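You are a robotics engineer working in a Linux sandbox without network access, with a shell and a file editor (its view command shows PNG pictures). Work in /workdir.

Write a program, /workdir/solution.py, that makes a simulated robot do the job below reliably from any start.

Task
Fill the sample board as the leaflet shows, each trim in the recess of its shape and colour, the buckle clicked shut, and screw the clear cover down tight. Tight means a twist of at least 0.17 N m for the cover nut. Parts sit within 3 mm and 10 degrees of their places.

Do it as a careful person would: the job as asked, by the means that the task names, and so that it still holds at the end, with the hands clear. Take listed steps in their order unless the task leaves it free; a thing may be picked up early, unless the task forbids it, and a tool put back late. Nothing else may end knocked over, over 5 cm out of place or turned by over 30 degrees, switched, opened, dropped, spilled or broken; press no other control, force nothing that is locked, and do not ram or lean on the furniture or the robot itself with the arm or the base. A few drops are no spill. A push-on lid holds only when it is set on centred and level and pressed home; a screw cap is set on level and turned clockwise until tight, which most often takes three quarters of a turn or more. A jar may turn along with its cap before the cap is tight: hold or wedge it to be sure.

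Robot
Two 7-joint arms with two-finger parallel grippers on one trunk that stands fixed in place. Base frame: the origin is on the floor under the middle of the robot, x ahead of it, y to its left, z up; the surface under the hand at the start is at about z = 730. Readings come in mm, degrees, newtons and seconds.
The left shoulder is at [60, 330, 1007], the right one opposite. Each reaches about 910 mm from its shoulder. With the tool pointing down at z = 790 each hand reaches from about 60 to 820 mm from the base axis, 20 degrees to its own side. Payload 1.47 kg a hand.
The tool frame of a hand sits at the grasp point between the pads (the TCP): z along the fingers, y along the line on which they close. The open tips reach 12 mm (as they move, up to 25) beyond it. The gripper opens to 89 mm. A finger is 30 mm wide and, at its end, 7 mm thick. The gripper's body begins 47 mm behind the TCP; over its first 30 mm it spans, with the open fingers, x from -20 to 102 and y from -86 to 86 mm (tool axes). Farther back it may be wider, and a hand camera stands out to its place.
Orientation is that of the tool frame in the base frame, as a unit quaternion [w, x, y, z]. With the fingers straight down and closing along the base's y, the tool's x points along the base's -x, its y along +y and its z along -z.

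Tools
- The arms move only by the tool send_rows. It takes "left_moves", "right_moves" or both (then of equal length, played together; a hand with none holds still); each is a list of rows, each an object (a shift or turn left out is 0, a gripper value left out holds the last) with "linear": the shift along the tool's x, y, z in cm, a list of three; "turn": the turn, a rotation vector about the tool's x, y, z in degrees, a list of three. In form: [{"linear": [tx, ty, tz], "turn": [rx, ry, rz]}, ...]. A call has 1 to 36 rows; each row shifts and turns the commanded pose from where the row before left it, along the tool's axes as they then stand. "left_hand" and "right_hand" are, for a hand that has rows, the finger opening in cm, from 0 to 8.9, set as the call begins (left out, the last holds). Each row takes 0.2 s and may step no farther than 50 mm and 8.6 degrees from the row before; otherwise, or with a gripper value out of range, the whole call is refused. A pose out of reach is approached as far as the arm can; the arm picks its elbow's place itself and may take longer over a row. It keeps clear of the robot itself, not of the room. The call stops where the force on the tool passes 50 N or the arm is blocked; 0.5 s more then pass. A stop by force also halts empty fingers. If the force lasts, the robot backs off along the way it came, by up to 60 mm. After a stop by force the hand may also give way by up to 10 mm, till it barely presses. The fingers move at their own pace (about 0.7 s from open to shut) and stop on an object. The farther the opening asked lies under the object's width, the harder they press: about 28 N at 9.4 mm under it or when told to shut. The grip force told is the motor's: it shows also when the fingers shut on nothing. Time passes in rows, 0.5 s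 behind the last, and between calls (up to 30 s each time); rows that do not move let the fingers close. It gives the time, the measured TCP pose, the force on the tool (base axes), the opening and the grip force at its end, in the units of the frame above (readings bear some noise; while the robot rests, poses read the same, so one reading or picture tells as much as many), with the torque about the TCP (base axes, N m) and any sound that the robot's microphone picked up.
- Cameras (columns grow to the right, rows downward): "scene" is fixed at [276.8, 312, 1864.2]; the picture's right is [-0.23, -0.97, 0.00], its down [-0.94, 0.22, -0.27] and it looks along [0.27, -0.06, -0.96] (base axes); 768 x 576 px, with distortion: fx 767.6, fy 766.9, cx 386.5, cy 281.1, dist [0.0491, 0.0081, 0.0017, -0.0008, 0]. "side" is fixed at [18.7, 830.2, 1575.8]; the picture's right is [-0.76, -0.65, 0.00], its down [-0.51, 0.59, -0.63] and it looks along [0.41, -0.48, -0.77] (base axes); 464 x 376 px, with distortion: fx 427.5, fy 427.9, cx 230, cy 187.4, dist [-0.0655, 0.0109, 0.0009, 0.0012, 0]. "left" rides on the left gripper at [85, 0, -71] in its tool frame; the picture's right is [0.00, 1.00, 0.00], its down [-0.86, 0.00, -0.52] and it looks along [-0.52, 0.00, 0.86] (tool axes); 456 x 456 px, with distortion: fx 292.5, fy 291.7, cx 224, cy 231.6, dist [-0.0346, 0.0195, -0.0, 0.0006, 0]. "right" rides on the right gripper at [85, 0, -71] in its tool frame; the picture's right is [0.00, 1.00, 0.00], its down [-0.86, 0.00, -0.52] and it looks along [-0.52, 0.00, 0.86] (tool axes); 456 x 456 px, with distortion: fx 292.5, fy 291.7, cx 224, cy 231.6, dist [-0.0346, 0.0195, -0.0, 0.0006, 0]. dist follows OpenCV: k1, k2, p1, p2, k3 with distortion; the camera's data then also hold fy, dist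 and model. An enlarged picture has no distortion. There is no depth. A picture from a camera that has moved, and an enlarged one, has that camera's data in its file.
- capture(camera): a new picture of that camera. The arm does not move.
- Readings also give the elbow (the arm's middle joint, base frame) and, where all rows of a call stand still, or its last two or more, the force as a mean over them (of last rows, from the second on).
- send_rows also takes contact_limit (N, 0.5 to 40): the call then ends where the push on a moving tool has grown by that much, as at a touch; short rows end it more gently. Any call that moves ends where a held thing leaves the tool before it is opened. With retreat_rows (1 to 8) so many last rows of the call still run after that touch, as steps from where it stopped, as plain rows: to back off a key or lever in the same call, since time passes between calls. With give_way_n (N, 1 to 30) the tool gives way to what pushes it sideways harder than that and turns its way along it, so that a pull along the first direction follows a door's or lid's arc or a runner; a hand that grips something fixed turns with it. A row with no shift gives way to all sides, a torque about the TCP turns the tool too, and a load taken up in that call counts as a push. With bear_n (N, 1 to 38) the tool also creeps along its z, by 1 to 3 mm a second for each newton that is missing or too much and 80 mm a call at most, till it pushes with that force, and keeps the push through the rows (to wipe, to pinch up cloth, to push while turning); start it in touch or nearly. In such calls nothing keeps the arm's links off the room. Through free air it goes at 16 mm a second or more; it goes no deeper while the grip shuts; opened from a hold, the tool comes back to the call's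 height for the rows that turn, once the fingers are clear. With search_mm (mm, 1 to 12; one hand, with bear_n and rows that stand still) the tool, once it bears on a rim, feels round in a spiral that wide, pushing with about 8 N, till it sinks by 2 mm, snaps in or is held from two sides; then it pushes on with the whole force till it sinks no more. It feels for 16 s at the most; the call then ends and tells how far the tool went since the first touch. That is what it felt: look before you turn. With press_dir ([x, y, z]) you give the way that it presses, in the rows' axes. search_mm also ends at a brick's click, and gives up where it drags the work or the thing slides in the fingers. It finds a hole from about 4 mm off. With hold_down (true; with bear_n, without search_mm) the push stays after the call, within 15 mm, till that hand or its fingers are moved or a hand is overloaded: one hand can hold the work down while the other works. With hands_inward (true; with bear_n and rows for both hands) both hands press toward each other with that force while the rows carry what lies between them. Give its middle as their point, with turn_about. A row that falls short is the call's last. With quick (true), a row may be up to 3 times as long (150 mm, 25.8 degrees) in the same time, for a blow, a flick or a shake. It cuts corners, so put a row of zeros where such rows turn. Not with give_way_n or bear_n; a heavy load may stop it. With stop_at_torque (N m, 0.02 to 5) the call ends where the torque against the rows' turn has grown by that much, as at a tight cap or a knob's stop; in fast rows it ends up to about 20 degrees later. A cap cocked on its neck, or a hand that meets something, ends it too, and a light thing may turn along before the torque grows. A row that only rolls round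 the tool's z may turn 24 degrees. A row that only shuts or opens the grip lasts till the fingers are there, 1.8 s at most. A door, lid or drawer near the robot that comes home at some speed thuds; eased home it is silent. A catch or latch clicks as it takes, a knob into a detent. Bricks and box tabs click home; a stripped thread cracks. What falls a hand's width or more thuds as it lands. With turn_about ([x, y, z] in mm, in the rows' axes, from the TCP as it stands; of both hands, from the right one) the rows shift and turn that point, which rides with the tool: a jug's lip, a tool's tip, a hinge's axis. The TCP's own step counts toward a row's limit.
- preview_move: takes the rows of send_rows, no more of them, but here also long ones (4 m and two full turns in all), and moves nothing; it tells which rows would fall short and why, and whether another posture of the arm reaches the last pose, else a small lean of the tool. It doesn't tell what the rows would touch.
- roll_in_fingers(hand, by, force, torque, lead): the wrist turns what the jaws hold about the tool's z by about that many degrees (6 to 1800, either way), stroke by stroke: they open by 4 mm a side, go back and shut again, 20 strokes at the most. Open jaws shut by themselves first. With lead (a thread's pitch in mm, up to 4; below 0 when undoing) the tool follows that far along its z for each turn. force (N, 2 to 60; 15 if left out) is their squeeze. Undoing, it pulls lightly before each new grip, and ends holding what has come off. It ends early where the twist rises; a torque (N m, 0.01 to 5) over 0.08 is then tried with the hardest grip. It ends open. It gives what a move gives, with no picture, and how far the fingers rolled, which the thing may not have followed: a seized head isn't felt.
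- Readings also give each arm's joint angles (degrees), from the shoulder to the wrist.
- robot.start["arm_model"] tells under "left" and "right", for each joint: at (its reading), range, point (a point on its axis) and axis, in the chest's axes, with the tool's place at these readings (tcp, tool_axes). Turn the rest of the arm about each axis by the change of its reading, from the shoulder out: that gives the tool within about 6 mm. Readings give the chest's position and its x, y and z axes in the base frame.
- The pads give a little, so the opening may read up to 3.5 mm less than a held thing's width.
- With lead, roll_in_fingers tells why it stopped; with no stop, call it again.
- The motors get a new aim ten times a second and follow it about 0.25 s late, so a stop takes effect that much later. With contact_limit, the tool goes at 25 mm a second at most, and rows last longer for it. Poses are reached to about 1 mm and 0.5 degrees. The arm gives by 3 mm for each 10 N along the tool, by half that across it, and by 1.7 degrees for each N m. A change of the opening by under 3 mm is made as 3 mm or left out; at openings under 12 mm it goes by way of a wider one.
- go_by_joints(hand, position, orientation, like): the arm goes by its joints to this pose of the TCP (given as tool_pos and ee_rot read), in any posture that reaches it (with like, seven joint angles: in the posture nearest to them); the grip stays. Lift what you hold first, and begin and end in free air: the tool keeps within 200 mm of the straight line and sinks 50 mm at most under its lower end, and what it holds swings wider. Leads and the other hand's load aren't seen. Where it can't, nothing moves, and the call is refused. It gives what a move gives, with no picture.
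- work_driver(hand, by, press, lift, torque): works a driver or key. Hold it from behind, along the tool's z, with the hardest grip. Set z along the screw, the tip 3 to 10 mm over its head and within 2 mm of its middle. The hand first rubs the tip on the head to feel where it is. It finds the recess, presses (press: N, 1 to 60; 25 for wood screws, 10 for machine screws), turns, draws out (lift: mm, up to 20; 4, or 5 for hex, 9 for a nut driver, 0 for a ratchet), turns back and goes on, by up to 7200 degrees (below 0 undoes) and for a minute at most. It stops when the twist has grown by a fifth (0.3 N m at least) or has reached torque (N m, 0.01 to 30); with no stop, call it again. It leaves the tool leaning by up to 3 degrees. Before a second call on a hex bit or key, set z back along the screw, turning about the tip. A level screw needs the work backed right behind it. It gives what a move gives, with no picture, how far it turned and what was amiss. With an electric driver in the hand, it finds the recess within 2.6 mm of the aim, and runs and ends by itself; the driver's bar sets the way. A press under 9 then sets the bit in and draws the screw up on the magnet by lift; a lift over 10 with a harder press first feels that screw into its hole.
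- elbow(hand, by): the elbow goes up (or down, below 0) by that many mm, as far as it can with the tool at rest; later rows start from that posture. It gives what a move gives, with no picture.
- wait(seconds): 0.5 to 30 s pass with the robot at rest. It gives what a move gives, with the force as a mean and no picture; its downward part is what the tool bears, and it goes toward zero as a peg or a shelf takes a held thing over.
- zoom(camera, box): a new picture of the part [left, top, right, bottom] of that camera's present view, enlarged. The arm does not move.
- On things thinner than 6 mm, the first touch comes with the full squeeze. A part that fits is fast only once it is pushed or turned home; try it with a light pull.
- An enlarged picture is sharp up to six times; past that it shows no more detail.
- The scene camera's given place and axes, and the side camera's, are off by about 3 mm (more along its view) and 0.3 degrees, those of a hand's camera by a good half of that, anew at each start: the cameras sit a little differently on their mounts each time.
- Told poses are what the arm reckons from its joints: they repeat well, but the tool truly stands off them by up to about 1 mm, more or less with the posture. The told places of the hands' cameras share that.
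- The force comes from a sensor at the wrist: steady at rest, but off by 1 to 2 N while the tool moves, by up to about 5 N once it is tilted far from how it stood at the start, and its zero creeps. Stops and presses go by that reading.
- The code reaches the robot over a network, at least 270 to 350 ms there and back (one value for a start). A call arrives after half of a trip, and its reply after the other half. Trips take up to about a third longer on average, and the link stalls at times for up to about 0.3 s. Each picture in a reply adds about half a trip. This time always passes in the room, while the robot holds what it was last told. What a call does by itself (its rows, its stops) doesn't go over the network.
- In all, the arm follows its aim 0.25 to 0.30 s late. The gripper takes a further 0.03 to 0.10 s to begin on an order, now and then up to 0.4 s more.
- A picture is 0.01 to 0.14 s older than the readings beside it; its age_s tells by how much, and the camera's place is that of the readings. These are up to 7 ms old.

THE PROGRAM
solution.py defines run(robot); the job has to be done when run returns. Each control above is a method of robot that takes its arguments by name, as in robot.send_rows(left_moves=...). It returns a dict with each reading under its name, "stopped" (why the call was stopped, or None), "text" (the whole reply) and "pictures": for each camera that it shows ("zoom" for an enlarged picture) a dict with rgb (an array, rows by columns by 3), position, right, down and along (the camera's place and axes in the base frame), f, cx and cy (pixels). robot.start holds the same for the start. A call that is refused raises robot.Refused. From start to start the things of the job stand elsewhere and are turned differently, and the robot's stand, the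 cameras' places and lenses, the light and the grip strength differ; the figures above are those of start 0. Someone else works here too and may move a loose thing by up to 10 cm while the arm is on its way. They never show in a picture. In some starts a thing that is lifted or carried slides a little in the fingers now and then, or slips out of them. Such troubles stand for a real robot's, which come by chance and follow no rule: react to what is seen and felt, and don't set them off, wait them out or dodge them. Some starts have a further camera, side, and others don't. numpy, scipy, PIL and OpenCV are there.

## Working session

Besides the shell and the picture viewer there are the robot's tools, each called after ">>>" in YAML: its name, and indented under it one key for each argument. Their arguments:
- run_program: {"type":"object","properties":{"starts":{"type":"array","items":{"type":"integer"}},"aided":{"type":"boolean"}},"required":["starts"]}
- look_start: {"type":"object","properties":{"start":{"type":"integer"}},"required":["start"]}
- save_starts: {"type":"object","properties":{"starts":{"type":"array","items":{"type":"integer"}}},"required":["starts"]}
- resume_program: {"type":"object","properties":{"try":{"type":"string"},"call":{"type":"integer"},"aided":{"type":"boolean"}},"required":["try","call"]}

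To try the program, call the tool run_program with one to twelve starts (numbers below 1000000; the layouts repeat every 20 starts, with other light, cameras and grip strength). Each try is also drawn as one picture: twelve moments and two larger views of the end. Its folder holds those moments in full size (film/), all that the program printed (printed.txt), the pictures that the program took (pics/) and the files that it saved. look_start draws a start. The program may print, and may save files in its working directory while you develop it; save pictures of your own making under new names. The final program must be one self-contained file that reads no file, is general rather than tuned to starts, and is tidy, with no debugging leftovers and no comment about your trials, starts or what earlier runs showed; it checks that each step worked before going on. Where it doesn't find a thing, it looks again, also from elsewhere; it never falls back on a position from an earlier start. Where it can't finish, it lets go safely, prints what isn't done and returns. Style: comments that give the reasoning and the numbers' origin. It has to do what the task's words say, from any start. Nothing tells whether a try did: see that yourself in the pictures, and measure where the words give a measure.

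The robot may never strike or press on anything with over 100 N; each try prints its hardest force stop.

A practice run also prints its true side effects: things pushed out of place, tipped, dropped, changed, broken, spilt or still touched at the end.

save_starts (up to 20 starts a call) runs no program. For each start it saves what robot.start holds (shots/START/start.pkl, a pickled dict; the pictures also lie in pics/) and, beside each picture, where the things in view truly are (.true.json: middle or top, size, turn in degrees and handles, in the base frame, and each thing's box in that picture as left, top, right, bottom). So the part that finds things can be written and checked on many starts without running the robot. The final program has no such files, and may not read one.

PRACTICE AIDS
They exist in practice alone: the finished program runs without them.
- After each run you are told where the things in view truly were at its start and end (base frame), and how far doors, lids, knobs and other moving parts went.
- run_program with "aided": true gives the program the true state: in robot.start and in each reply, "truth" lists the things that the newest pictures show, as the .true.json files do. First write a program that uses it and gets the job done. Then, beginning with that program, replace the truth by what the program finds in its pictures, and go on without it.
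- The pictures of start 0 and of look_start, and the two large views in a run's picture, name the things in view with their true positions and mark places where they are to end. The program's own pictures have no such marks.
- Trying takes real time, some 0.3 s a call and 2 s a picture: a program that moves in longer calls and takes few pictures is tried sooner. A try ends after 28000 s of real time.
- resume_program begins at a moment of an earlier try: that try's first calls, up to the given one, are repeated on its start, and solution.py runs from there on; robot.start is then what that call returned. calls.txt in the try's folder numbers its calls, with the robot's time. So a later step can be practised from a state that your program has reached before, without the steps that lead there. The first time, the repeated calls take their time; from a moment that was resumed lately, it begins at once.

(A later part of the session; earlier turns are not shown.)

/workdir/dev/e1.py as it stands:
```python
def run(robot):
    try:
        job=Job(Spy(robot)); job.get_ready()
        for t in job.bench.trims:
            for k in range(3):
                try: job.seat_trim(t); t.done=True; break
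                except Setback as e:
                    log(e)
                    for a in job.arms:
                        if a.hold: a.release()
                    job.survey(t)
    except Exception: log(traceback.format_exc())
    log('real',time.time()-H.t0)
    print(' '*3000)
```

```bash
cd /workdir; cut -c1-200 runs/020_start0/log.txt | sed 's/  */ /g' | head -130
```

```text
 2 0 cal left 0.99 [ 1.5 0.94 -5.78]
 5 7 cal right 1.0 [-0.55 -0.69 0.08]
 15 13 survey [520.68 301.47 2.76] yaw -90.1 tilt 0.0 missing [] sup [0.81, 0.81, 0.73, 0.67] view 5
 25 45 board [514.99 298.48 -0.04] yaw -90.1 tilt 0.0 sup [0.96, 0.97] view 7
 35 56 survey [514.97 298.47 0.01] yaw -90.1 tilt 0.0 missing [] sup [0.8, 0.8, 0.72, 0.67] view 8
 41 92 measure blue rope lock left [737.23 46.96 -1.34] yaw 118.7 tilt 0.0 moved [-0.18 0.02 -1.34] truth err [-0.77 -2.04 -1.79] -0 tilt 0 sup [0.61, 0.69, 0.79, 0.81] view 10
 46 100 take blue rope lock polar [-23. 734. 26. 231. 12. -9.] gap 54.1 41.6 held [-6.53 0. 26.53] to [670. 220. 0.] yaw 34.8 tilt 0.0 sup [0.86] view 11
 49 108 lower [-0.37 0.18 2.08] F [0.3 0.6 0.4]
 56 120 measure blue rope lock left [669.73 219.86 -0.76] yaw 34.7 tilt 0.0 moved [ 0.08 -0.28 -0.76] truth err [-0.27 -1.14 -1.21] -0 tilt 0 sup [0.69, 0.73, 0.82] view 13
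 61 128 take blue rope lock polar [-10. 620. 28. 45. 0. -0.] gap 49.3 36.9 held [-0.24 -0.15 29.27] to [588.22 198.33 12.01] yaw -90.1 tilt 0.0 sup [0.9] view 14
 64 137 hold [ 0.07 -0.07 -0. ] [ 0.12 -0. 0.09] truth err [-0.09 -0.84 -0.59] -0 tilt 0 sup [0.79] view 15
 65 137 track [-0.16 1.74 0.03] 0.02 sup [0.9] view 16
 67 143 lower [ 0.21 -0.43 -0.5 ] F [-0.6 0.1 0.5]
 72 150 track [-0.03 -0.71 -1.03] -0.09 sup [0.66] view 18
 72 150 SEATED blue rope lock [ 0.65 0.28 -0.57] yaw -0.4 tilt 2.2 truth err [-0.6 -1.11 -2.01] -1 tilt 0 sup [0.76] view 18
 76 159 measure green rope lock left [ 522.8 -184.91 -1.76] yaw 54.9 tilt 0.0 moved [ 0.15 0.04 -1.76] truth err [-1.2 -0.91 -2.21] -1 tilt 0 sup [0.71, 0.73, 0.8, 0.8] view 20
 81 167 take green rope lock polar [-48. 692. 27. 103. 0. 0.] gap 49.3 36.9 held [ 0.18 -0.15 28.76] to [588.19 249.35 11.01] yaw -90.2 tilt 0.0 sup [0.86] view 21
 84 178 hold [ 0.01 0. -0.02] [-0.19 -0.61 -0.29] truth err [-0.56 -1.66 -1.69] 0 tilt 0 sup [0.79] view 22
 85 178 track [-0.23 0.61 0.75] 0.08 sup [0.9] view 23
 87 184 lower [-0.45 -0.35 -0.8 ] F [-0.4 -0.2 0.5]
 92 190 track [ 0.28 -0.34 -0.36] 0.04 sup [0.85] view 25
 92 190 SEATED green rope lock [-0.24 -0.61 -0.45] yaw -0.8 tilt 1.8 truth err [-0.27 -0.98 -1.5 ] -1 tilt 0 sup [0.82] view 25
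 96 200 measure yellow rope lock left [333.76 34.06 0.06] yaw -129.8 tilt 0.0 moved [-0.04 0.51 0.06] truth err [-0.24 0.06 -0.39] 0 tilt 0 sup [0.66, 0.72, 0.82] view 27
 101 209 take yellow rope lock polar [-47. 403. 29. 277. -0. -0.] gap 49.3 36.9 held [-0.08 -0.15 28.95] to [588.31 299.62 11.4 ] yaw -90.1 tilt 0.0 sup [0.9] view 28
 103 213 hold [ 0.3 -0.07 0.01] [-0.03 -0.01 0.3 ] truth err [-1.08 0.25 -0.17] -1 tilt 0 sup [0.77] view 29
 104 213 track [-0.31 0.44 0.45] -0.04 sup [0.92] view 30
 106 219 lower [-0.22 -0.24 0.19] F [0. 0.4 0.4]
 111 226 track [ 0.3 -0.63 -0.53] 0.02 sup [0.88] view 32
 111 226 SEATED yellow rope lock [ 0.66 -0.37 -0.49] yaw -0.2 tilt 1.7 truth err [ 0.03 -1.09 -1.62] -0 tilt 0 sup [0.83] view 32
 115 238 measure red rope lock left [405.64 8.19 -0.77] yaw 149.5 tilt 0.0 moved [-0.21 0.05 -0.77] truth err [-0.36 -0.81 -1.22] 0 tilt 0 sup [0.55, 0.61, 0.8, 0.76] view 34
 120 246 take red rope lock polar [-43. 472. 28. 192. -0. 0.] gap 49.3 36.9 held [-0.42 -0.15 28.1 ] to [588.38 349.43 11.32] yaw -90.1 tilt 0.0 sup [0.86] view 35
 122 251 hold [-0.48 0.02 -0.01] [-0.18 -0.52 0.14] truth err [-0.66 -0.77 -1. ] 0 tilt 0 sup [0.81] view 36
 123 251 track [-0.17 0.28 0.51] -0.02 sup [0.84] view 37
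 125 256 lower [ 0.28 -0.18 0.98] F [-0.1 0. 0.5]
 130 263 track [ 0.11 -0.31 -0.54] 0.12 sup [0.66] view 39
 130 263 SEATED red rope lock [ 0.45 0.26 -0.83] yaw -0.5 tilt 2.4 truth err [-0.31 -0.85 -1.99] -1 tilt 0 sup [0.8] view 39
 134 273 measure white rope lock left [345.01 137.81 -0.44] yaw -75.7 tilt 0.0 moved [-0.43 0.57 -0.44] truth err [-0.99 -0.19 -0.89] -1 tilt 0 sup [0.66, 0.79, 0.82] view 41
 139 282 take white rope lock polar [-34. 344. 28. 318. -0. -0.] gap 49.3 36.9 held [ 0.63 -0.15 28.46] to [588.31 399.4 11.29] yaw -90.0 tilt 0.0 sup [0.84] view 42
 141 286 hold [ 0.11 0.01 -0.01] [-0.07 -0.34 0.15] truth err [-0.37 -0.5 -0.44] -0 tilt 0 sup [0.73] view 43
 142 286 track [-0.19 0.23 0.58] -0.11 sup [0.95] view 44
 144 291 lower [ 1.03 -0.14 -0.01] F [-0.1 0. 0.6]
 149 298 track [ 0.1 -0.35 -0.52] 0.09 sup [0.88] view 46
 149 298 SEATED white rope lock [-0.18 0.5 -0.19] yaw -0.5 tilt 1.6 truth err [-0.15 -0.5 -1.3 ] -1 tilt 0 sup [0.83] view 46
 153 308 measure 38 mm strap ring left [571.96 8.63 18.18] yaw -88.6 tilt 0.0 moved [-0.04 0.45 -0.82] truth err [-1.04 -0.37 -0.82] -1 tilt 0 sup [0.65, 0.74, 0.89] view 48
 158 316 take 38 mm strap ring polar [-32. 604. 45. 304. -0. -0.] gap 45.5 33.2 held [ 0.35 0. 26.13] to [526.74 188.29 11.35] yaw -90.0 tilt 0.0 sup [0.96] view 49
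 160 319 hold [ 0.35 -0.03 0.01] [ 0.18 0.07 -0.18] truth err [-0.41 -0.39 -0.1 ] 0 tilt 0 sup [0.83] view 50
 161 319 track [-0.09 0.61 0.44] -0.04 sup [0.87] view 51
 163 324 lower [0.1 0.1 1.18] F [-0.2 0.2 0.1]
 168 332 track [ 0.19 -0.43 -0.31] 0.1 sup [0.86] view 53
 168 332 SEATED 38 mm strap ring [ 0.2 0.12 -0.34] yaw 0.2 tilt 0.8 truth err [-0.01 -0.7 -0.87] 0 tilt 0 sup [0.79] view 53
 172 340 measure 25 mm strap ring left [573.94 -66.42 17.83] yaw -88.6 tilt 0.0 moved [ 0.12 0.25 -1.17] truth err [-1.06 -0.42 -1.17] -1 tilt 0 sup [0.68, 0.75, 0.84] view 55
 177 348 take 25 mm strap ring polar [-38. 649. 45. 309. -0. -0.] gap 39.0 26.8 held [ 0.15 0. 26.1 ] to [526.79 237.48 11.48] yaw -89.9 tilt 0.0 sup [0.95] view 56
 179 351 hold [ 0.16 0.11 -0. ] [ 0.01 -0.14 -0.83] truth err [ 0.2 -0.61 -0.6 ] 1 tilt 0 sup [0.83] view 57
 180 351 track [0.11 0.48 0.41] -0.11 sup [0.9] view 58
 182 356 lower [0.44 0. 2.61] F [-0.3 0.4 0.3]
 187 364 track [-0.49 -0.49 -0.33] -0.39 sup [0.72] view 60
 187 364 NOT seated 25 mm strap ring [0.16 1.18 1.3 ] yaw -0.3 tilt 7.1 truth err [-0.78 -0.66 -1.17] 0 tilt 7 sup [0.9] view 60
 191 371 measure 25 mm strap ring left [527.6 237.23 12.54] yaw -90.5 tilt 7.0 moved [ 0.01 -0.06 -0.32] truth err [-0.77 -0.72 -1.49] 0 tilt 7 sup [0.81, 0.83, 0.77, 0.86] view 62
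 196 379 take 25 mm strap ring polar [-11. 476. 39. 281. -0. -0.] gap 39.0 27.2 held [-0.1 0. 26.82] to [526.41 237.47 11.55] yaw -90.4 tilt 0.0 sup [0.83] view 63
 198 380 hold [-0.15 0.32 0.01] [-0.21 0.19 -0.01] truth err [-0.4 -1.21 -1.32] -1 tilt 7 sup [0.5] view 64
 199 380 track [0.58 0.45 0.43] 0.4 sup [0.91] view 65
 201 386 lower [0.45 0.26 2.39] F [0. 0.2 0.5]
 206 393 track [ 0.08 -0.19 -0.38] -0.01 sup [0.64] view 67
 206 393 SEATED 25 mm strap ring [-0.31 -0.36 -0.63] yaw 1.6 tilt 0.8 truth err [-0.27 -0.93 -1.03] 1 tilt 0 sup [0.76] view 67
 210 401 measure 20 mm strap ring left [570.26 78.7 18.44] yaw -88.5 tilt 0.0 moved [ 0.13 0.63 -0.56] truth err [-0.74 -0.3 -0.56] -1 tilt 0 sup [0.63, 0.8, 0.9] view 69
 215 409 take 20 mm strap ring polar [-26. 569. 45. 298. -0. -0.] gap 36.5 24.3 held [ 0.48 0. 27.21] to [527.11 277.73 11.6 ] yaw -90.1 tilt 0.0 sup [0.98] view 70
 217 412 hold [-0.11 0.14 0.01] [ 0.05 0. -0.8 ] truth err [-0.05 0.09 0.28] 1 tilt 0 sup [0.81] view 71
 218 412 track [-0.2 0.28 0.42] -0.03 sup [0.88] view 72
 220 417 lower [-0.08 0.01 0.28] F [0. 0.6 0.6]
 225 425 track [ 0.03 -0.37 -0.53] -0.05 sup [0.76] view 74
 225 425 SEATED 20 mm strap ring [ 0.23 0.07 -0.33] yaw 0.0 tilt 1.1 truth err [-0.01 -0.54 -0.84] 1 tilt 0 sup [0.79] view 74
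 229 434 measure 38 mm ladder buckle left [505.52 67.08 18.18] yaw -88.6 tilt 0.0 moved [-0.03 0.58 -0.82] truth err [-0.48 -0.92 -0.82] -1 tilt 0 sup [0.62, 0.72, 0.83] view 76
 234 441 take 38 mm ladder buckle polar [-31. 517. 45. 302. -0. -0.] gap 54.900000000000006 42.8 held [ 0.26 0. 26.94] to [527.07 332.63 11.49] yaw -90.1 tilt 0.0 sup [0.95] view 77
 235 445 !! stopped send_rows stopped in row 14 (left hand): the held thing left the tool; the commanded pose is now the measured one
 235 445 the left hand did not get where it should
 246 452 survey [515.23 298.47 0.01] yaw -90.1 tilt 0.0 missing [] sup [0.8, 0.79, 0.73, 0.68] view 78
 250 477 measure 38 mm ladder buckle left [526.11 301.56 15.97] yaw -93.3 tilt 9.4 moved [-0.57 0.68 0.91] truth err [ 0.05 -0.79 -0.09] -0 tilt 9 sup [0.55, 0.5, 0.51, 0.78] view 80
 255 490 !! stopped send_rows stopped in row 2 (left hand): the held thing left the tool; the commanded pose is now the measured one
 255 490 SETBACK in take the 38 mm ladder buckle is not in the hand as it should be
 255 490 the 38 mm ladder buckle is not in the hand as it should be
 266 498 survey [515.26 298.49 -0.01] yaw -90.1 tilt 0.0 missing [] sup [0.79, 0.78, 0.73, 0.67] view 82
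 270 522 SETBACK in measure the 38 mm ladder buckle is not where it was
 270 522 the 38 mm ladder buckle is not where it was
 280 530 survey [515.25 298.5 0.02] yaw -90.1 tilt 0.0 missing [] sup [0.78, 0.83, 0.73, 0.68] view 85
 285 556 SETBACK in measure the 38 mm ladder buckle is not where it was
 285 556 the 38 mm ladder buckle is not where it was
 295 564 survey [515.24 298.5 0.03] yaw -90.1 tilt 0.0 missing [] sup [0.8, 0.8, 0.73, 0.68] view 88
 299 588 SETBACK in measure the 38 mm ladder buckle is not where it was
 299 588 the 38 mm ladder buckle is not where it was
 309 596 survey [515.24 298.5 0.02] yaw -90.1 tilt 0.0 missing [] sup [0.79, 0.8, 0.72, 0.68] view 91
 313 620 measure 38 mm ladder buckle left [525.67 309.3 14.6 ] yaw -93.1 tilt 9.0 moved [-0.47 0.76 -0.44] truth err [-0.33 -0.08 -0.44] -0 tilt 9 sup [0.54, 0.48, 0.49, 0.78] view 93
 318 630 take 38 mm ladder buckle polar [ -2. 466. 37. 269. -0. 0.] gap 54.900000000000006 42.8 held [-0.62 0. 23.44] to [345. 445. 0.] yaw 157.0 tilt 0.0 sup [0.92] view 94
 321 638 lower [ 0.09 -0.01 2.44] F [-0.1 1.1 1. ]
 328 653 measure 25 mm ladder buckle left [509.25 -67.94 17.98] yaw -88.5 tilt 0.0 moved [ 0.32 0.28 -1.02] truth err [-0.75 -0.94 -1.02] -1 tilt 0 sup [0.61, 0.8, 0.88] view 96
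 333 661 take 25 mm ladder buckle polar [-42. 600. 45. 313. -0. -0.] gap 47.75 35.5 held [-0.15 0. 27.66] to [527.33 378.48 12.02] yaw -90.1 tilt 0.0 sup [0.95] view 97
 335 666 hold [0.13 0.01 0.01] [ 0.07 0.16 -0.17] truth err [-0.01 -0.26 -0.86] 0 tilt 0 sup [0.8] view 98
 336 666 track [-0.44 1.44 -0.04] -0.01 sup [0.86] view 99
 338 672 lower [ 0.7 -0.43 -0.45] F [-0.1 0.2 0.7]
 343 679 track [ 0.18 -0.42 -0.37] 0.03 sup [0.81] view 101
 343 679 SEATED 25 mm ladder buckle [ 0.04 0.72 -0.4 ] yaw -0.1 tilt 0.3 truth err [-0.21 -0.55 -0.8 ] -0 tilt 0 sup [0.89] view 101
 347 690 measure 20 mm ladder buckle left [507.47 -8.04 17.9 ] yaw -88.6 tilt 0.0 moved [ 0.05 0.27 -1.1 ] truth err [-0.53 -1.04 -1.1 ] -1 tilt 0 sup [0.65, 0.71, 0.88] view 103
 352 697 take 20 mm ladder buckle polar [-37. 561. 45. 309. -0. -0.] gap 45.0 32.9 held [-0.59 0. 27.9 ] to [527.1 417.51 11.6 ] yaw -90.0 tilt 0.0 sup [0.96] view 104
 354 702 hold [0.31 0.01 0.01] [ 0.07 0.22 -0.05] truth err [-0.64 -0.32 -0.63] 0 tilt 0 sup [0.79] view 105
 355 702 track [-0.33 0.48 0.28] -0.13 sup [0.86] view 106
 357 708 lower [ 0.08 -0.96 -0.69] F [-0.1 0.7 0.8]
 362 715 track [ 0.11 -0.8 -0.56] 0.04 sup [0.74] view 108
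 362 715 SEATED 20 mm ladder buckle [ 0.24 -0.21 -0.69] yaw 0.4 tilt 1.1 truth err [-0.38 -0.98 -1.37] 0 tilt 0 sup [0.78] view 108
 366 727 measure buckle socket left [395.48 -77.15 -1. ] yaw -78.7 tilt 0.0 moved [-0.44 0.12 -0.65] truth err [-0.52 -0.15 -1.25] 0 tilt 90 sup [0.67, 0.72, 0.76, 0.73] view 110
 371 735 take buckle socket polar [-51. 528. 28. 242. -0. 0.] gap 51.7 40.1 held [-0.48 -0. 29.68] to [456.48 257.36 11.32] yaw -90.1 tilt 0.0 sup [0.87] view 111
 373 740 hold [ 0.03 -0.06 0. ] [ 0.17 -0.03 0.06] truth err [-0.52 -0.69 -0.87] -0 tilt 90 sup [0.79] view 112
 374 740 track [0.61 0.22 0.57] 0.08 sup [0.82] view 113
 376 745 lower [ 0.52 -0.38 2.43] F [-0.5 0.4 1.1]
 381 752 track [-0.07 -0.73 -0.21] 0.01 sup [0.82] view 115
 381 752 NOT seated buckle socket [-0.05 2.69 1.91] yaw 0.6 tilt 7.7 truth err [-0.19 -1.13 -0.72] 1 tilt 91 sup [0.76] view 115
 385 762 measure buckle socket left [459. 256.79 12.58] yaw -89.7 tilt 5.2 moved [-0.42 -0.06 -0.98] truth err [-0.62 -1.19 -1.7 ] 0 tilt 91 sup [0.78, 0.81, 0.68, 0.79] view 117
 390 770 take buckle socket polar [-10. 405. 41. 281. -0. -0.] gap 44.0 32.9 held [-1.08 0. 27.98] to [457.02 256.85 11.68] yaw -90.0 tilt 0.0 sup [0.89] view 118
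 392 771 hold [0.72 0.02 0. ] [-0.51 0. 1.13] truth err [-1.13 -1.03 -1.55] -1 tilt 91 sup [0.61] view 119
 393 771 track [-0.27 0.91 0.11] -0.08 sup [0.88] view 120
 395 777 lower [-0.02 -0.28 1.03] F [-0.2 0.3 0.2]
 400 784 track [ 0.49 -0.32 0.38] 0.29 sup [0.9] view 122
 400 784 SEATED buckle socket [-0.42 -0.32 -0.45] yaw 0.2 tilt 0.3 truth err [-0.07 -0.12 -0.53] 0 tilt 90 sup [0.79] view 122
 404 796 measure pink toggle left [ 366.03 -145.46 -1.26] yaw -83.0 tilt 0.0 moved [-0.33 -0.37 -1.26] truth err [-0.97 -0.46 -1.26] -1 tilt 0 sup [0.74, 0.74, 0.8] view 124
 410 814 take pink toggle polar [-57. 565. 33. 334. -0. -0.] gap 27.0 14.8 held [ 0. 0. 32.78] to [457.03 327.44 12.17] yaw -89.8 tilt 0.0 sup [0.94] view 125
 412 820 hold [-0.08 0.01 -0.01] [0.14 0.11 0. ] truth err [ 0.2 -0.79 -0.82] -1 tilt 0 sup [0.72] view 126
 413 820 track [-0.12 0.68 -0.11] -0.23 sup [0.96] view 127
 415 825 lower [ 0.21 -0.19 -0.94] F [0. 0. 0.9]
 420 832 track [ 0.21 -0.67 -0.79] 0.03 sup [0.77] view 129
 420 832 SEATED pink toggle [-0.04 -0.29 -0.18] yaw 2.0 tilt 0.8 truth err [-0.11 -1.34 -0.91] 1 tilt 0 sup [0.83] view 129
 424 844 measure purple toggle left [311.25 225.57 -0.68] yaw -43.0 tilt 0.0 moved [-0.76 0.23 -0.68] truth err [-0.75 -0.43 -0.68] 1 tilt 0 sup [0.61, 0.71, 0.86] view 131
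 430 864 take purple toggle polar [-23. 272. 33. 340. -0. -0.] gap 27.0 14.8 held [ 0.65 0. 33.55] to [457.14 365.46 11.27] yaw -90.0 tilt 0.0 sup [0.94] view 132
```

```bash
cd /workdir && wc -l src/*.py dev/h1.py dev/e1.py dev/e_buckle.py dev/e_cover.py && cat src/a_geometry.py src/b_vision.py
```

```text
  266 src/a_geometry.py
  177 src/b_vision.py
  198 src/c_finding.py
  277 src/d_arm.py
  285 src/e_bench.py
  241 src/f_job.py
   54 dev/h1.py
   14 dev/e1.py
   37 dev/e_buckle.py
   31 dev/e_cover.py
 1580 total
"""Fill the sample board, click the buckle shut and screw the cover down.

The scene camera tells roughly where things lie.  Every grasp and every fit is
then measured with the camera of the hand that does it, by laying a model of
the part over the edges in an enlarged picture.

Lengths are in mm and angles in degrees.  A pose is a 4 x 4 matrix in the base
frame's axes, with z counted from the table top.  Sizes of things were measured
in rectified close-ups unless a comment names another source.
"""
import itertools
from collections import namedtuple
from functools import cache, cached_property

import cv2
import numpy as np
from numpy.linalg import inv, norm
from scipy.optimize import least_squares
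from scipy.spatial.transform import Rotation


class Setback(Exception):
    """A step did not work; it may be tried again."""


# ---------------------------------------------------------------- geometry

def shift(x=0.0, y=0.0, z=0.0):
    pose = np.eye(4)
    pose[:3, 3] = x, y, z
    return pose


def turn(x=0.0, y=0.0, z=0.0):
    """The pose turned by a rotation vector."""
    pose = np.eye(4)
    pose[:3, :3] = cv2.Rodrigues(np.radians([float(x), float(y), float(z)]))[0]
    return pose


def level(x, y, z, yaw):
    return shift(x, y, z) @ turn(z=yaw)


def apply(pose, points):
    return np.asarray(points, float) @ pose[:3, :3].T + pose[:3, 3]


def rotation_of(pose):
    return Rotation.from_matrix(pose[:3, :3]).as_rotvec(degrees=True)


def between(first, last, share):
    way, swing = last[:3, 3] - first[:3, 3], rotation_of(inv(first) @ last)
    return shift(*way * share) @ first @ turn(*swing * share)


def bearing(vector):
    return np.degrees(np.arctan2(vector[1], vector[0]))


def yaw_of(pose):
    """Read off the y axis, which stays level when a hand leans or a part lies."""
    return bearing(pose[:3, 1]) - 90


def tilt_of(pose):
    return np.degrees(np.arccos(np.clip(pose[2, 2], -1, 1)))


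def wrap(angle, period=360):
    return (angle + period / 2) % period - period / 2


def apart(first, second):
    """The distance between two poses, seen from above."""
    return norm(first[:2, 3] - second[:2, 3])


def arc(radius, first=0, last=360, centre=(0, 0), step=10):
    angles = np.radians(np.linspace(first, last, int(abs(last - first) / step) + 1))
    return np.c_[np.cos(angles), np.sin(angles)] * radius + centre


def rounded(left, right, low, high, low_radius=0.0, high_radius=None):
    """A rectangle with round corners."""
    a, b = low_radius, low_radius if high_radius is None else high_radius
    return np.vstack([arc(b, 0, 90, (right - b, high - b)), arc(b, 90, 180, (left + b, high - b)),
                      arc(a, 180, 270, (left + a, low + a)), arc(a, 270, 360, (right - a, low + a))])


def at_height(loop, z):
    return np.c_[np.asarray(loop, float), np.full(len(loop), float(z))]


def prism(loop, low, high):
    return np.vstack([at_height(loop, low), at_height(loop, high)])


def box(xs, ys, zs):
    return np.array(list(itertools.product(xs, ys, zs)), float)


def lathe(*profile, centre=(0, 0)):
    """A round solid from (radius, height) pairs."""
    return np.vstack([at_height(arc(radius, centre=centre), z) for radius, z in profile])


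def hull_order(points):
    return cv2.convexHull(np.ascontiguousarray(points[:, :2], np.float32), returnPoints=False)[:, 0]


def hull(points):
    return points[hull_order(points), :2]


def grown(loop, margin):
    """The convex hull of a loop, wider by a margin all round."""
    return hull((hull(loop)[:, None] + arc(margin, step=15)).reshape(-1, 2))


def depth_inside(polygon, points):
    """How far points lie inside a convex polygon as hull() gives it; negative outside."""
    sides = np.roll(polygon, -1, 0) - polygon
    long_enough = norm(sides, axis=1) > 1e-3
    sides, corners = sides[long_enough], polygon[long_enough]
    inward = np.c_[-sides[:, 1], sides[:, 0]] / norm(sides, axis=1)[:, None]
    return (points[..., :2] @ inward.T - (corners * inward).sum(1)).min(-1)


# ---------------------------------------------------------------- the things

class Shape:
    """A thing's form, standing on z = 0 and turned as it goes on the board.

    solids  corner points of the convex pieces that it is made of
    marks   closed lines that show as edges, on its underside (z = 0) or on upward faces
    widths  what the jaws span across its y and its x; one figure if it is round
    free    how much of its foot the finger tips leave free
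    rests   the turns about its y axis in which it can come to rest
    handle  how far from its middle, along x, the fingers take it
    """

    def __init__(self, solids, marks=(), widths=(), free=0.0, rests=(0,), handle=0.0):
        self.solids, self.marks, self.widths = list(solids), list(marks), widths
        self.free, self.rests = free, rests
        self.round = len(widths) == 1
        self.points = np.vstack(self.solids)
        self.height = self.points[:, 2].max()
        self.middle = np.array([0, 0, self.height / 2])
        self.handle = self.middle + (handle, 0, 0)
        self.radius = norm(self.points - self.middle, axis=1).max()

    def resting(self, x, y, floor, yaw, rest=0):
        """Its pose when it rests on a floor with its middle over x, y."""
        pose = turn(z=yaw) @ turn(y=rest) @ shift(*-self.middle)
        return shift(x, y, floor - apply(pose, self.points)[:, 2].min()) @ pose


def rope_lock():
    """A superelliptic body with two cord holes, and a thinner plunger that stands out."""
    circle = arc(1, step=6)
    oval = np.sign(circle) * abs(circle) ** (2 / 2.7)
    body, rim = oval * (21.05, 14.5) + (0, 4.3), oval * (20.7, 14.15) + (0, 4.3)
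    tab, tab_rim = rounded(-18, 18, -18.5, 0, 9, 0), rounded(-17.7, 17.7, -18.2, 0, 8.7, 0)
    solids = [np.vstack([prism(body, 0.35, 10.75), prism(rim, 0, 11.1)]),
              np.vstack([prism(tab, 2.7, 8.5), prism(tab_rim, 2.4, 8.8)])]
    holes = [at_height(arc(3.95, centre=(u, 0.6)), 10.8) for u in (-9.65, 9.65)]
    return Shape(solids, holes + [at_height((body + rim) / 2, 11)], (37.3, 42.1), free=4.5)


def strap_ring(strap):
    """A half circle on 10 mm of straight side, with a wall of 4.5 mm."""
    u, v = strap / 2 + 4.5, strap / 4 + 7.25
    hole = rounded(4.5 - u, u - 4.5, 4.5 - v, v - 4.5, 0.3, u - 4.5)
    outline = rounded(-u, u, -v, v, 2.5, u)
    return Shape([prism(outline, 0, 6)], [at_height(hole, 6), at_height(outline, 6)],
                 (2 * v, 2 * u), free=2.0)


def ladder_buckle(strap):
    """A plate 8 mm wider than its strap, with two slots by its square end."""
    u, v = strap / 2 + 4, 0.275 * strap + 11
    slots = [at_height(rounded(4 - u, u - 4, low - v, high - v, 1.5), 8)
             for low, high in ((4.4, 8.6), (12.6, 17.3))]
    outline = rounded(-u, u, -v, v, 3, 9)
    return Shape([prism(outline, 0, 8)], slots + [at_height(outline, 8)], (2 * v, 2 * u), free=3.2)


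def mirrored(half):
    half = np.array(half, float)
    return np.vstack([half, half[::-1] * (1, -1)])


def buckle_socket():
    """Tail, waist and mouth; the mouth opens toward +x."""
    tail, mouth = [(-19.85, 11), (-10, 16), (-5.9, 16)], [(7.3, 16), (19.85, 16)]
    notch = arc(7.4, -150, -30, (0.6, 19.45))
    pieces = [tail + [notch[3]], [(-8, 12.15), (8, 12.15)], [notch[-4]] + mouth]
    marks = [at_height(mirrored(np.vstack([tail, notch, mouth])), 13.5),
             at_height(rounded(-16.05, -12.45, -10.1, 10.1, 0.8), 13.3)]
    return Shape([prism(mirrored(piece), 0.35, 13.5) for piece in pieces], marks,
                 (32.0, 39.7), free=5.0)


def buckle_plug():
    """A slotted head with three prongs toward -x."""
    prong = np.array([(5, 9.5), (-12.3, 9.5), (-22.8, 7.7), (-22.8, 9.5), (-18.1, 12.8), (5, 12.8)])
    pieces = [prong[[0, 1, 4, 5]], prong[[1, 2, 3, 4]] + [(1, 0), (0, 0), (0, 0), (0.3, 0)]]
    solids = [prism(piece * (1, side), 0.5, 6.8) for piece in pieces for side in (1, -1)]
    solids += [prism(rounded(-18, 7, -2.5, 2.5, 2), 0.5, 6.8),
               prism(rounded(4, 22.8, -15.9, 15.9, 3), 0, 7.2)]
    slots = [at_height(rounded(u, u + 3.7, -12.5, 12.5, 1), 7.2) for u in (8.5, 15)]
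    return Shape(solids, slots, (31.8, 45.6), free=1.5, handle=20)


LOCK, SOCKET, PLUG = rope_lock(), buckle_socket(), buckle_plug()
PLUG_HOME = shift(15.9, 0, 3.1)     # the plug in the socket's frame when the buckle is shut
RINGS = {strap: strap_ring(strap) for strap in (38, 25, 20)}
LADDERS = {strap: ladder_buckle(strap) for strap in (38, 25, 20)}
TOGGLE = Shape([lathe((6.55, 0), (7.5, 1.5), (7.5, 17), (6.75, 18)), lathe((5.2, 17), (5.2, 22)),
                lathe((6.8, 21.85), (6.8, 24.55), (5.1, 26))],
               widths=(15.0,), free=9.0, rests=(0, 90, 180))
NUT = Shape([lathe((6.8, 0), (6.8, 5)), lathe((10.75, 3.8), (10.75, 12.4), (10.4, 12.8))],
            [lathe(circle) for circle in ((3.4, 12.8), (10.4, 12.8), (3.4, 0), (6.8, 0))],
            widths=(21.5,), free=4.0, rests=(0, 90, 180))

RAIL_TOP = 19.0     # the wooden rack's rails, on which the rings and ladder buckles wait

# The board's own frame has its origin on the table under its middle, x along its
# rows (to the right as one reads it) and y toward the row of rope locks.
BOARD_HALF, BOARD_TOP, RECESS_DEPTH = np.array([148.0, 107.0]), 15.0, 3.0
POST_TOP, STUD_TOP, COVER_THICK = 41.0, 54.0, 3.0
STUDS = np.array([(137.0, 96.0), (-137.0, -96.0)])
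POSTS = np.vstack([STUDS, STUDS * (1, -1)])
POST = lathe((6, BOARD_TOP), (6, POST_TOP - 0.5), (5.5, POST_TOP))
STUD = Shape([POST, lathe((3, POST_TOP - 3), (3, STUD_TOP - 1), (2, STUD_TOP))])
BOARD = Shape([prism(rounded(-148, 148, -107, 107), 0, BOARD_TOP)]
              + [POST + (*post, 0) for post in POSTS] + [STUD.solids[1] + (*stud, 0) for stud in STUDS],
              [at_height(rounded(-148, 148, -107, 107), BOARD_TOP)])
# The clear cover shows by its dark frame, the rings round its holes and its knob.
KNOB = Shape([lathe((12, 10), (12, 22.7), (9.7, 25))], widths=(24.0,), free=7.0)
COVER = Shape([prism(rounded(-148, 148, -107, 107, 5), 0, COVER_THICK)],
              [at_height(rounded(-144, 144, -103, 103), COVER_THICK)]
              + [lathe((radius, COVER_THICK), centre=stud) for radius in (3.9, 5.9) for stud in STUDS])

Trim = namedtuple("Trim", "name shape colour seat")     # seat: its pose in the board's frame


def trims():
    """What goes into the recesses, in the leaflet's order."""
    floor = BOARD_TOP - RECESS_DEPTH
    for colour, x in (("blue", 100), ("green", 50), ("yellow", 0), ("red", -50), ("white", -100)):
        yield Trim(f"{colour} rope lock", LOCK, colour, shift(x, 73.45, floor))
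    for strap, x in ((38, 111), (25, 62), (20, 22)):
        yield Trim(f"{strap} mm strap ring", RINGS[strap], "black", shift(x, 12, floor))
    for strap, x in ((38, -33), (25, -80), (20, -118)):
        yield Trim(f"{strap} mm ladder buckle", LADDERS[strap], "black", shift(x, 12, floor))
    yield Trim("buckle socket", SOCKET, "black", shift(42, -58, floor))
    for colour, x in (("pink", -28), ("purple", -66), ("orange", -104)):
        yield Trim(f"{colour} toggle", TOGGLE, colour, shift(x, -58, floor))


# A recess has its trim's outline with this much play all round.
RIMS = [at_height(grown(apply(trim.seat, trim.shape.points), 0.6 if trim.shape.round else 0.85),
                  BOARD_TOP) for trim in trims()]


# ---------------------------------------------------------------- pictures

class View:
    """An undistorted picture and the pose of its camera (x right, y down, z ahead)."""

    def __init__(self, rgb, pose, focal, centre, table=None):
        self.rgb, self.pose, self.focal, self.centre = rgb, pose, focal, np.array(centre, float)
        self.table = table_tone(rgb, otherwise=table)
        self.size = np.array(rgb.shape[1::-1])
        self.blind = np.zeros(rgb.shape[:2], bool)      # where the robot hides the room

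    def project(self, points):
        seen = (np.asarray(points, float) - self.pose[:3, 3]) @ self.pose[:3, :3]
        return self.centre + self.focal * seen[..., :2] / np.maximum(seen[..., 2:], 5.0)

    def on_plane(self, pixels, z):
        """Where the rays through some pixels meet a level plane."""
        flat = (np.asarray(pixels, float) - self.centre) / self.focal
        rays = flat @ self.pose[:3, :2].T + self.pose[:3, 2]
        return self.pose[:3, 3] + rays * (z - self.pose[2, 3]) / np.minimum(rays[..., 2:], -1e-3)

    def pixel_size(self, points):
        return (np.asarray(points, float) - self.pose[:3, 3]) @ self.pose[:3, 2] / self.focal

    def shows(self, points):
        pixels = np.rint(self.project(points)).astype(int)
        within = ((pixels >= 2) & (pixels < self.size - 2)).all(-1)
        pixels = np.clip(pixels, 0, self.size - 1)
        return within & ~self.blind[pixels[..., 1], pixels[..., 0]]

    def mask(self, solids):
        """The pixels that convex solids cover."""
        mask = np.zeros(self.rgb.shape[:2], np.uint8)
        for solid in solids:
            fill(mask, self.project(solid))
        return mask > 0

    @cached_property
    def smooth(self):
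        return cv2.GaussianBlur(self.rgb.astype(np.float32), (0, 0), 0.9)


def fill(image, pixels, value=1):
    corners = np.rint(np.clip(hull(pixels), -2e4, 2e4) * 16).astype(np.int32)
    cv2.fillConvexPoly(image, corners, value, shift=4)


def sample(image, pixels, how=cv2.INTER_LINEAR, border=cv2.BORDER_REPLICATE):
    return cv2.remap(image, pixels.astype(np.float32), None, how, borderMode=border)


def disc(radius):
    return cv2.getStructuringElement(cv2.MORPH_ELLIPSE, (2 * int(round(radius)) + 1,) * 2)


def vertex(before, peak, after):
    """Where a parabola through three samples peaks, from the middle one."""
    return np.clip((before - after) / np.minimum(2 * (before - 2 * peak + after), -1e-9), -1, 1)


def along_loop(loop, pixels, step):
    """Evenly spread points of a closed line, and its normals there in the picture."""
    sides = np.roll(pixels, -1, 0) - pixels
    lengths = norm(sides, axis=1) + 1e-9
    ends = np.cumsum(lengths)
    stations = np.arange(step / 2, ends[-1], step)
    side = np.searchsorted(ends, stations)
    share = (1 - (ends[side] - stations) / lengths[side])[:, None]
    points = loop[side] * (1 - share) + np.roll(loop, -1, 0)[side] * share
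    return points, (sides[:, ::-1] * (1, -1) / lengths[:, None])[side]


def visible_edges(view, shape, pose, spacing=None):
    """Points of a shape's outline and marks as a camera sees them, with their normals."""
    step = (spacing or min(shape.radius / 20, 2.5)) / max(view.pixel_size(pose[:3, 3]), 0.02)
    outlines = []
    for solid in shape.solids:
        pixels = view.project(apply(pose, solid))
        order = hull_order(pixels)
        outlines.append((solid[order], pixels[order]))
    found = []
    for loop, pixels in outlines:
        points, normals = along_loop(loop, pixels, step)
        beyond = view.project(apply(pose, points)) + normals
        outer = np.ones(len(points), bool)
        for _, other in outlines:
            outer &= depth_inside(other, beyond) < 0
        found.append((points[outer], normals[outer]))
    eye = apply(inv(pose), view.pose[:3, 3])
    found += [along_loop(mark, view.project(apply(pose, mark)), step) for mark in shape.marks
              if (eye[2] if mark[0, 2] > 0 else -eye[2]) > 0.3 * norm(eye)]
    return tuple(np.vstack(column) for column in zip(*found))


def proud_edges(view, shape, pose):
    """The edges of a trim that show when its foot is in a recess."""
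    points, normals = visible_edges(view, shape, pose)
    proud = points[:, 2] > RECESS_DEPTH - 0.5
    return points[proud], normals[proud]


def recess_edges(view, _, board):
    """The bounds of the recesses' floors: the rim on the camera's side, the wall's foot opposite."""
    eye, found = apply(inv(board), view.pose[:3, 3]), []
    for rim in RIMS:
        points, outward = along_loop(rim, rim[:, :2], 1.5)
        points[((eye - points)[:, :2] * outward).sum(1) < 0, 2] -= RECESS_DEPTH
        ahead = points + at_height(outward[:, ::-1] * (-0.1, 0.1), 0)
        sides = view.project(apply(board, ahead)) - view.project(apply(board, points))
        found.append((points, sides[:, ::-1] * (1, -1) / (norm(sides, axis=1)[:, None] + 1e-9)))
    return tuple(np.vstack(column) for column in zip(*found))


def nearest_edges(view, pixels, normals, reach):
    """How far along each normal the likeliest edge lies (pixels), and how plain it is (0 to 1)."""
    half = int(np.ceil(1.6 * reach)) + 2
    offsets = np.arange(-half, half + 0.1, 0.5)
    lines = pixels[:, None] + offsets[:, None] * normals[:, None]
    sideways = (normals[:, ::-1] * (1, -1))[:, None]
    colours = sum(sample(view.smooth, lines + k * sideways) for k in (-1.5, 0, 1.5)) / 3
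    slope = norm(colours[:, 2:] - colours[:, :-2], axis=2)
    # Contrast is taken against the brightness, so that edges in shadow count as well.
    # Grain stays under 0.02; from 0.12 on an edge is plain and only nearness decides.
    contrast = (slope / (norm(colours[:, 1:-1], axis=2) + 25))[:, 1:-1]
    peak = (slope[:, 1:-1] >= slope[:, :-2]) & (slope[:, 1:-1] > slope[:, 2:]) & (contrast > 0.02)
    merit = peak * np.minimum(contrast, 0.12) * np.exp(-0.5 * (offsets[2:-2] / reach) ** 2)
    best, rows = merit.argmax(1), np.arange(len(pixels))
    fine = vertex(slope[rows, best], slope[rows, best + 1], slope[rows, best + 2])
    return offsets[best + 2] + fine / 2, np.minimum((peak * contrast)[rows, best] / 0.06, 1)


Fit = namedtuple("Fit", "pose support")     # support: the share of the edges that were found

# How far a fit may move a thing along and about x, y and z, as standard deviations.
ON_FLOOR = (10, 10, 0, 0, 0, 20)
ANY_WAY = (10, 10, 10, 15, 15, 20)


def refine(views, shape, pose, freedom=ON_FLOOR, reach=2.0, axes=np.eye(3), edges=visible_edges):
    """Move a shape until its edges lie on those in the pictures, looking ever nearer."""
    spread = np.maximum(np.r_[freedom[:3], np.radians(freedom[3:])], 1e-6)
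    moved, support = np.zeros(6), 0.0
    for near in np.geomspace(reach, 0.25, 7):
        slopes, misses, slack, plain = [], [], [], []
        middle = apply(pose, shape.middle)
        for view in views:
            points, normals = edges(view, shape, pose)
            points = apply(pose, points)
            shown = view.shows(points)
            if shown.sum() < 8:
                continue
            points, normals = points[shown], normals[shown]
            pixels, size = view.project(points), view.pixel_size(points)
            offsets, strengths = nearest_edges(view, pixels, normals, max(near / size.mean(), 1.2))
            outward = (normals * (pixels - view.centre)).sum(1) / view.focal
            across = np.c_[normals, -outward] @ view.pose[:3, :3].T
            slopes.append(np.c_[across @ axes, np.cross(points - middle, across) @ axes])
            misses.append(offsets * size)
            slack.append(np.maximum(0.25, 0.9 * size))
            plain.append(strengths)
        if not slopes:
            return Fit(pose, 0.0)
        slopes, misses, slack, plain = map(np.concatenate, (slopes, misses, slack, plain))
        step = np.zeros(6)
        for _ in range(4):
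            # Neighbouring points err alike: all together count as 20 readings.
            weights = 20 * plain / len(plain) / (slack / 2.5) ** 2
            weights = weights / (1 + ((misses - slopes @ step) / np.maximum(near / 2, slack / 2)) ** 2)
            step = np.linalg.solve((slopes.T * weights) @ slopes + np.diag(spread ** -2.0),
                                   (slopes.T * weights) @ misses - moved / spread ** 2)
        moved += step
        pose = (shift(*(middle + axes @ step[:3])) @ turn(*np.degrees(axes @ step[3:]))
                @ shift(*-middle) @ pose)
        support = np.mean(plain / (1 + ((misses - slopes @ step) / slack) ** 4))
    return Fit(pose, support)
```

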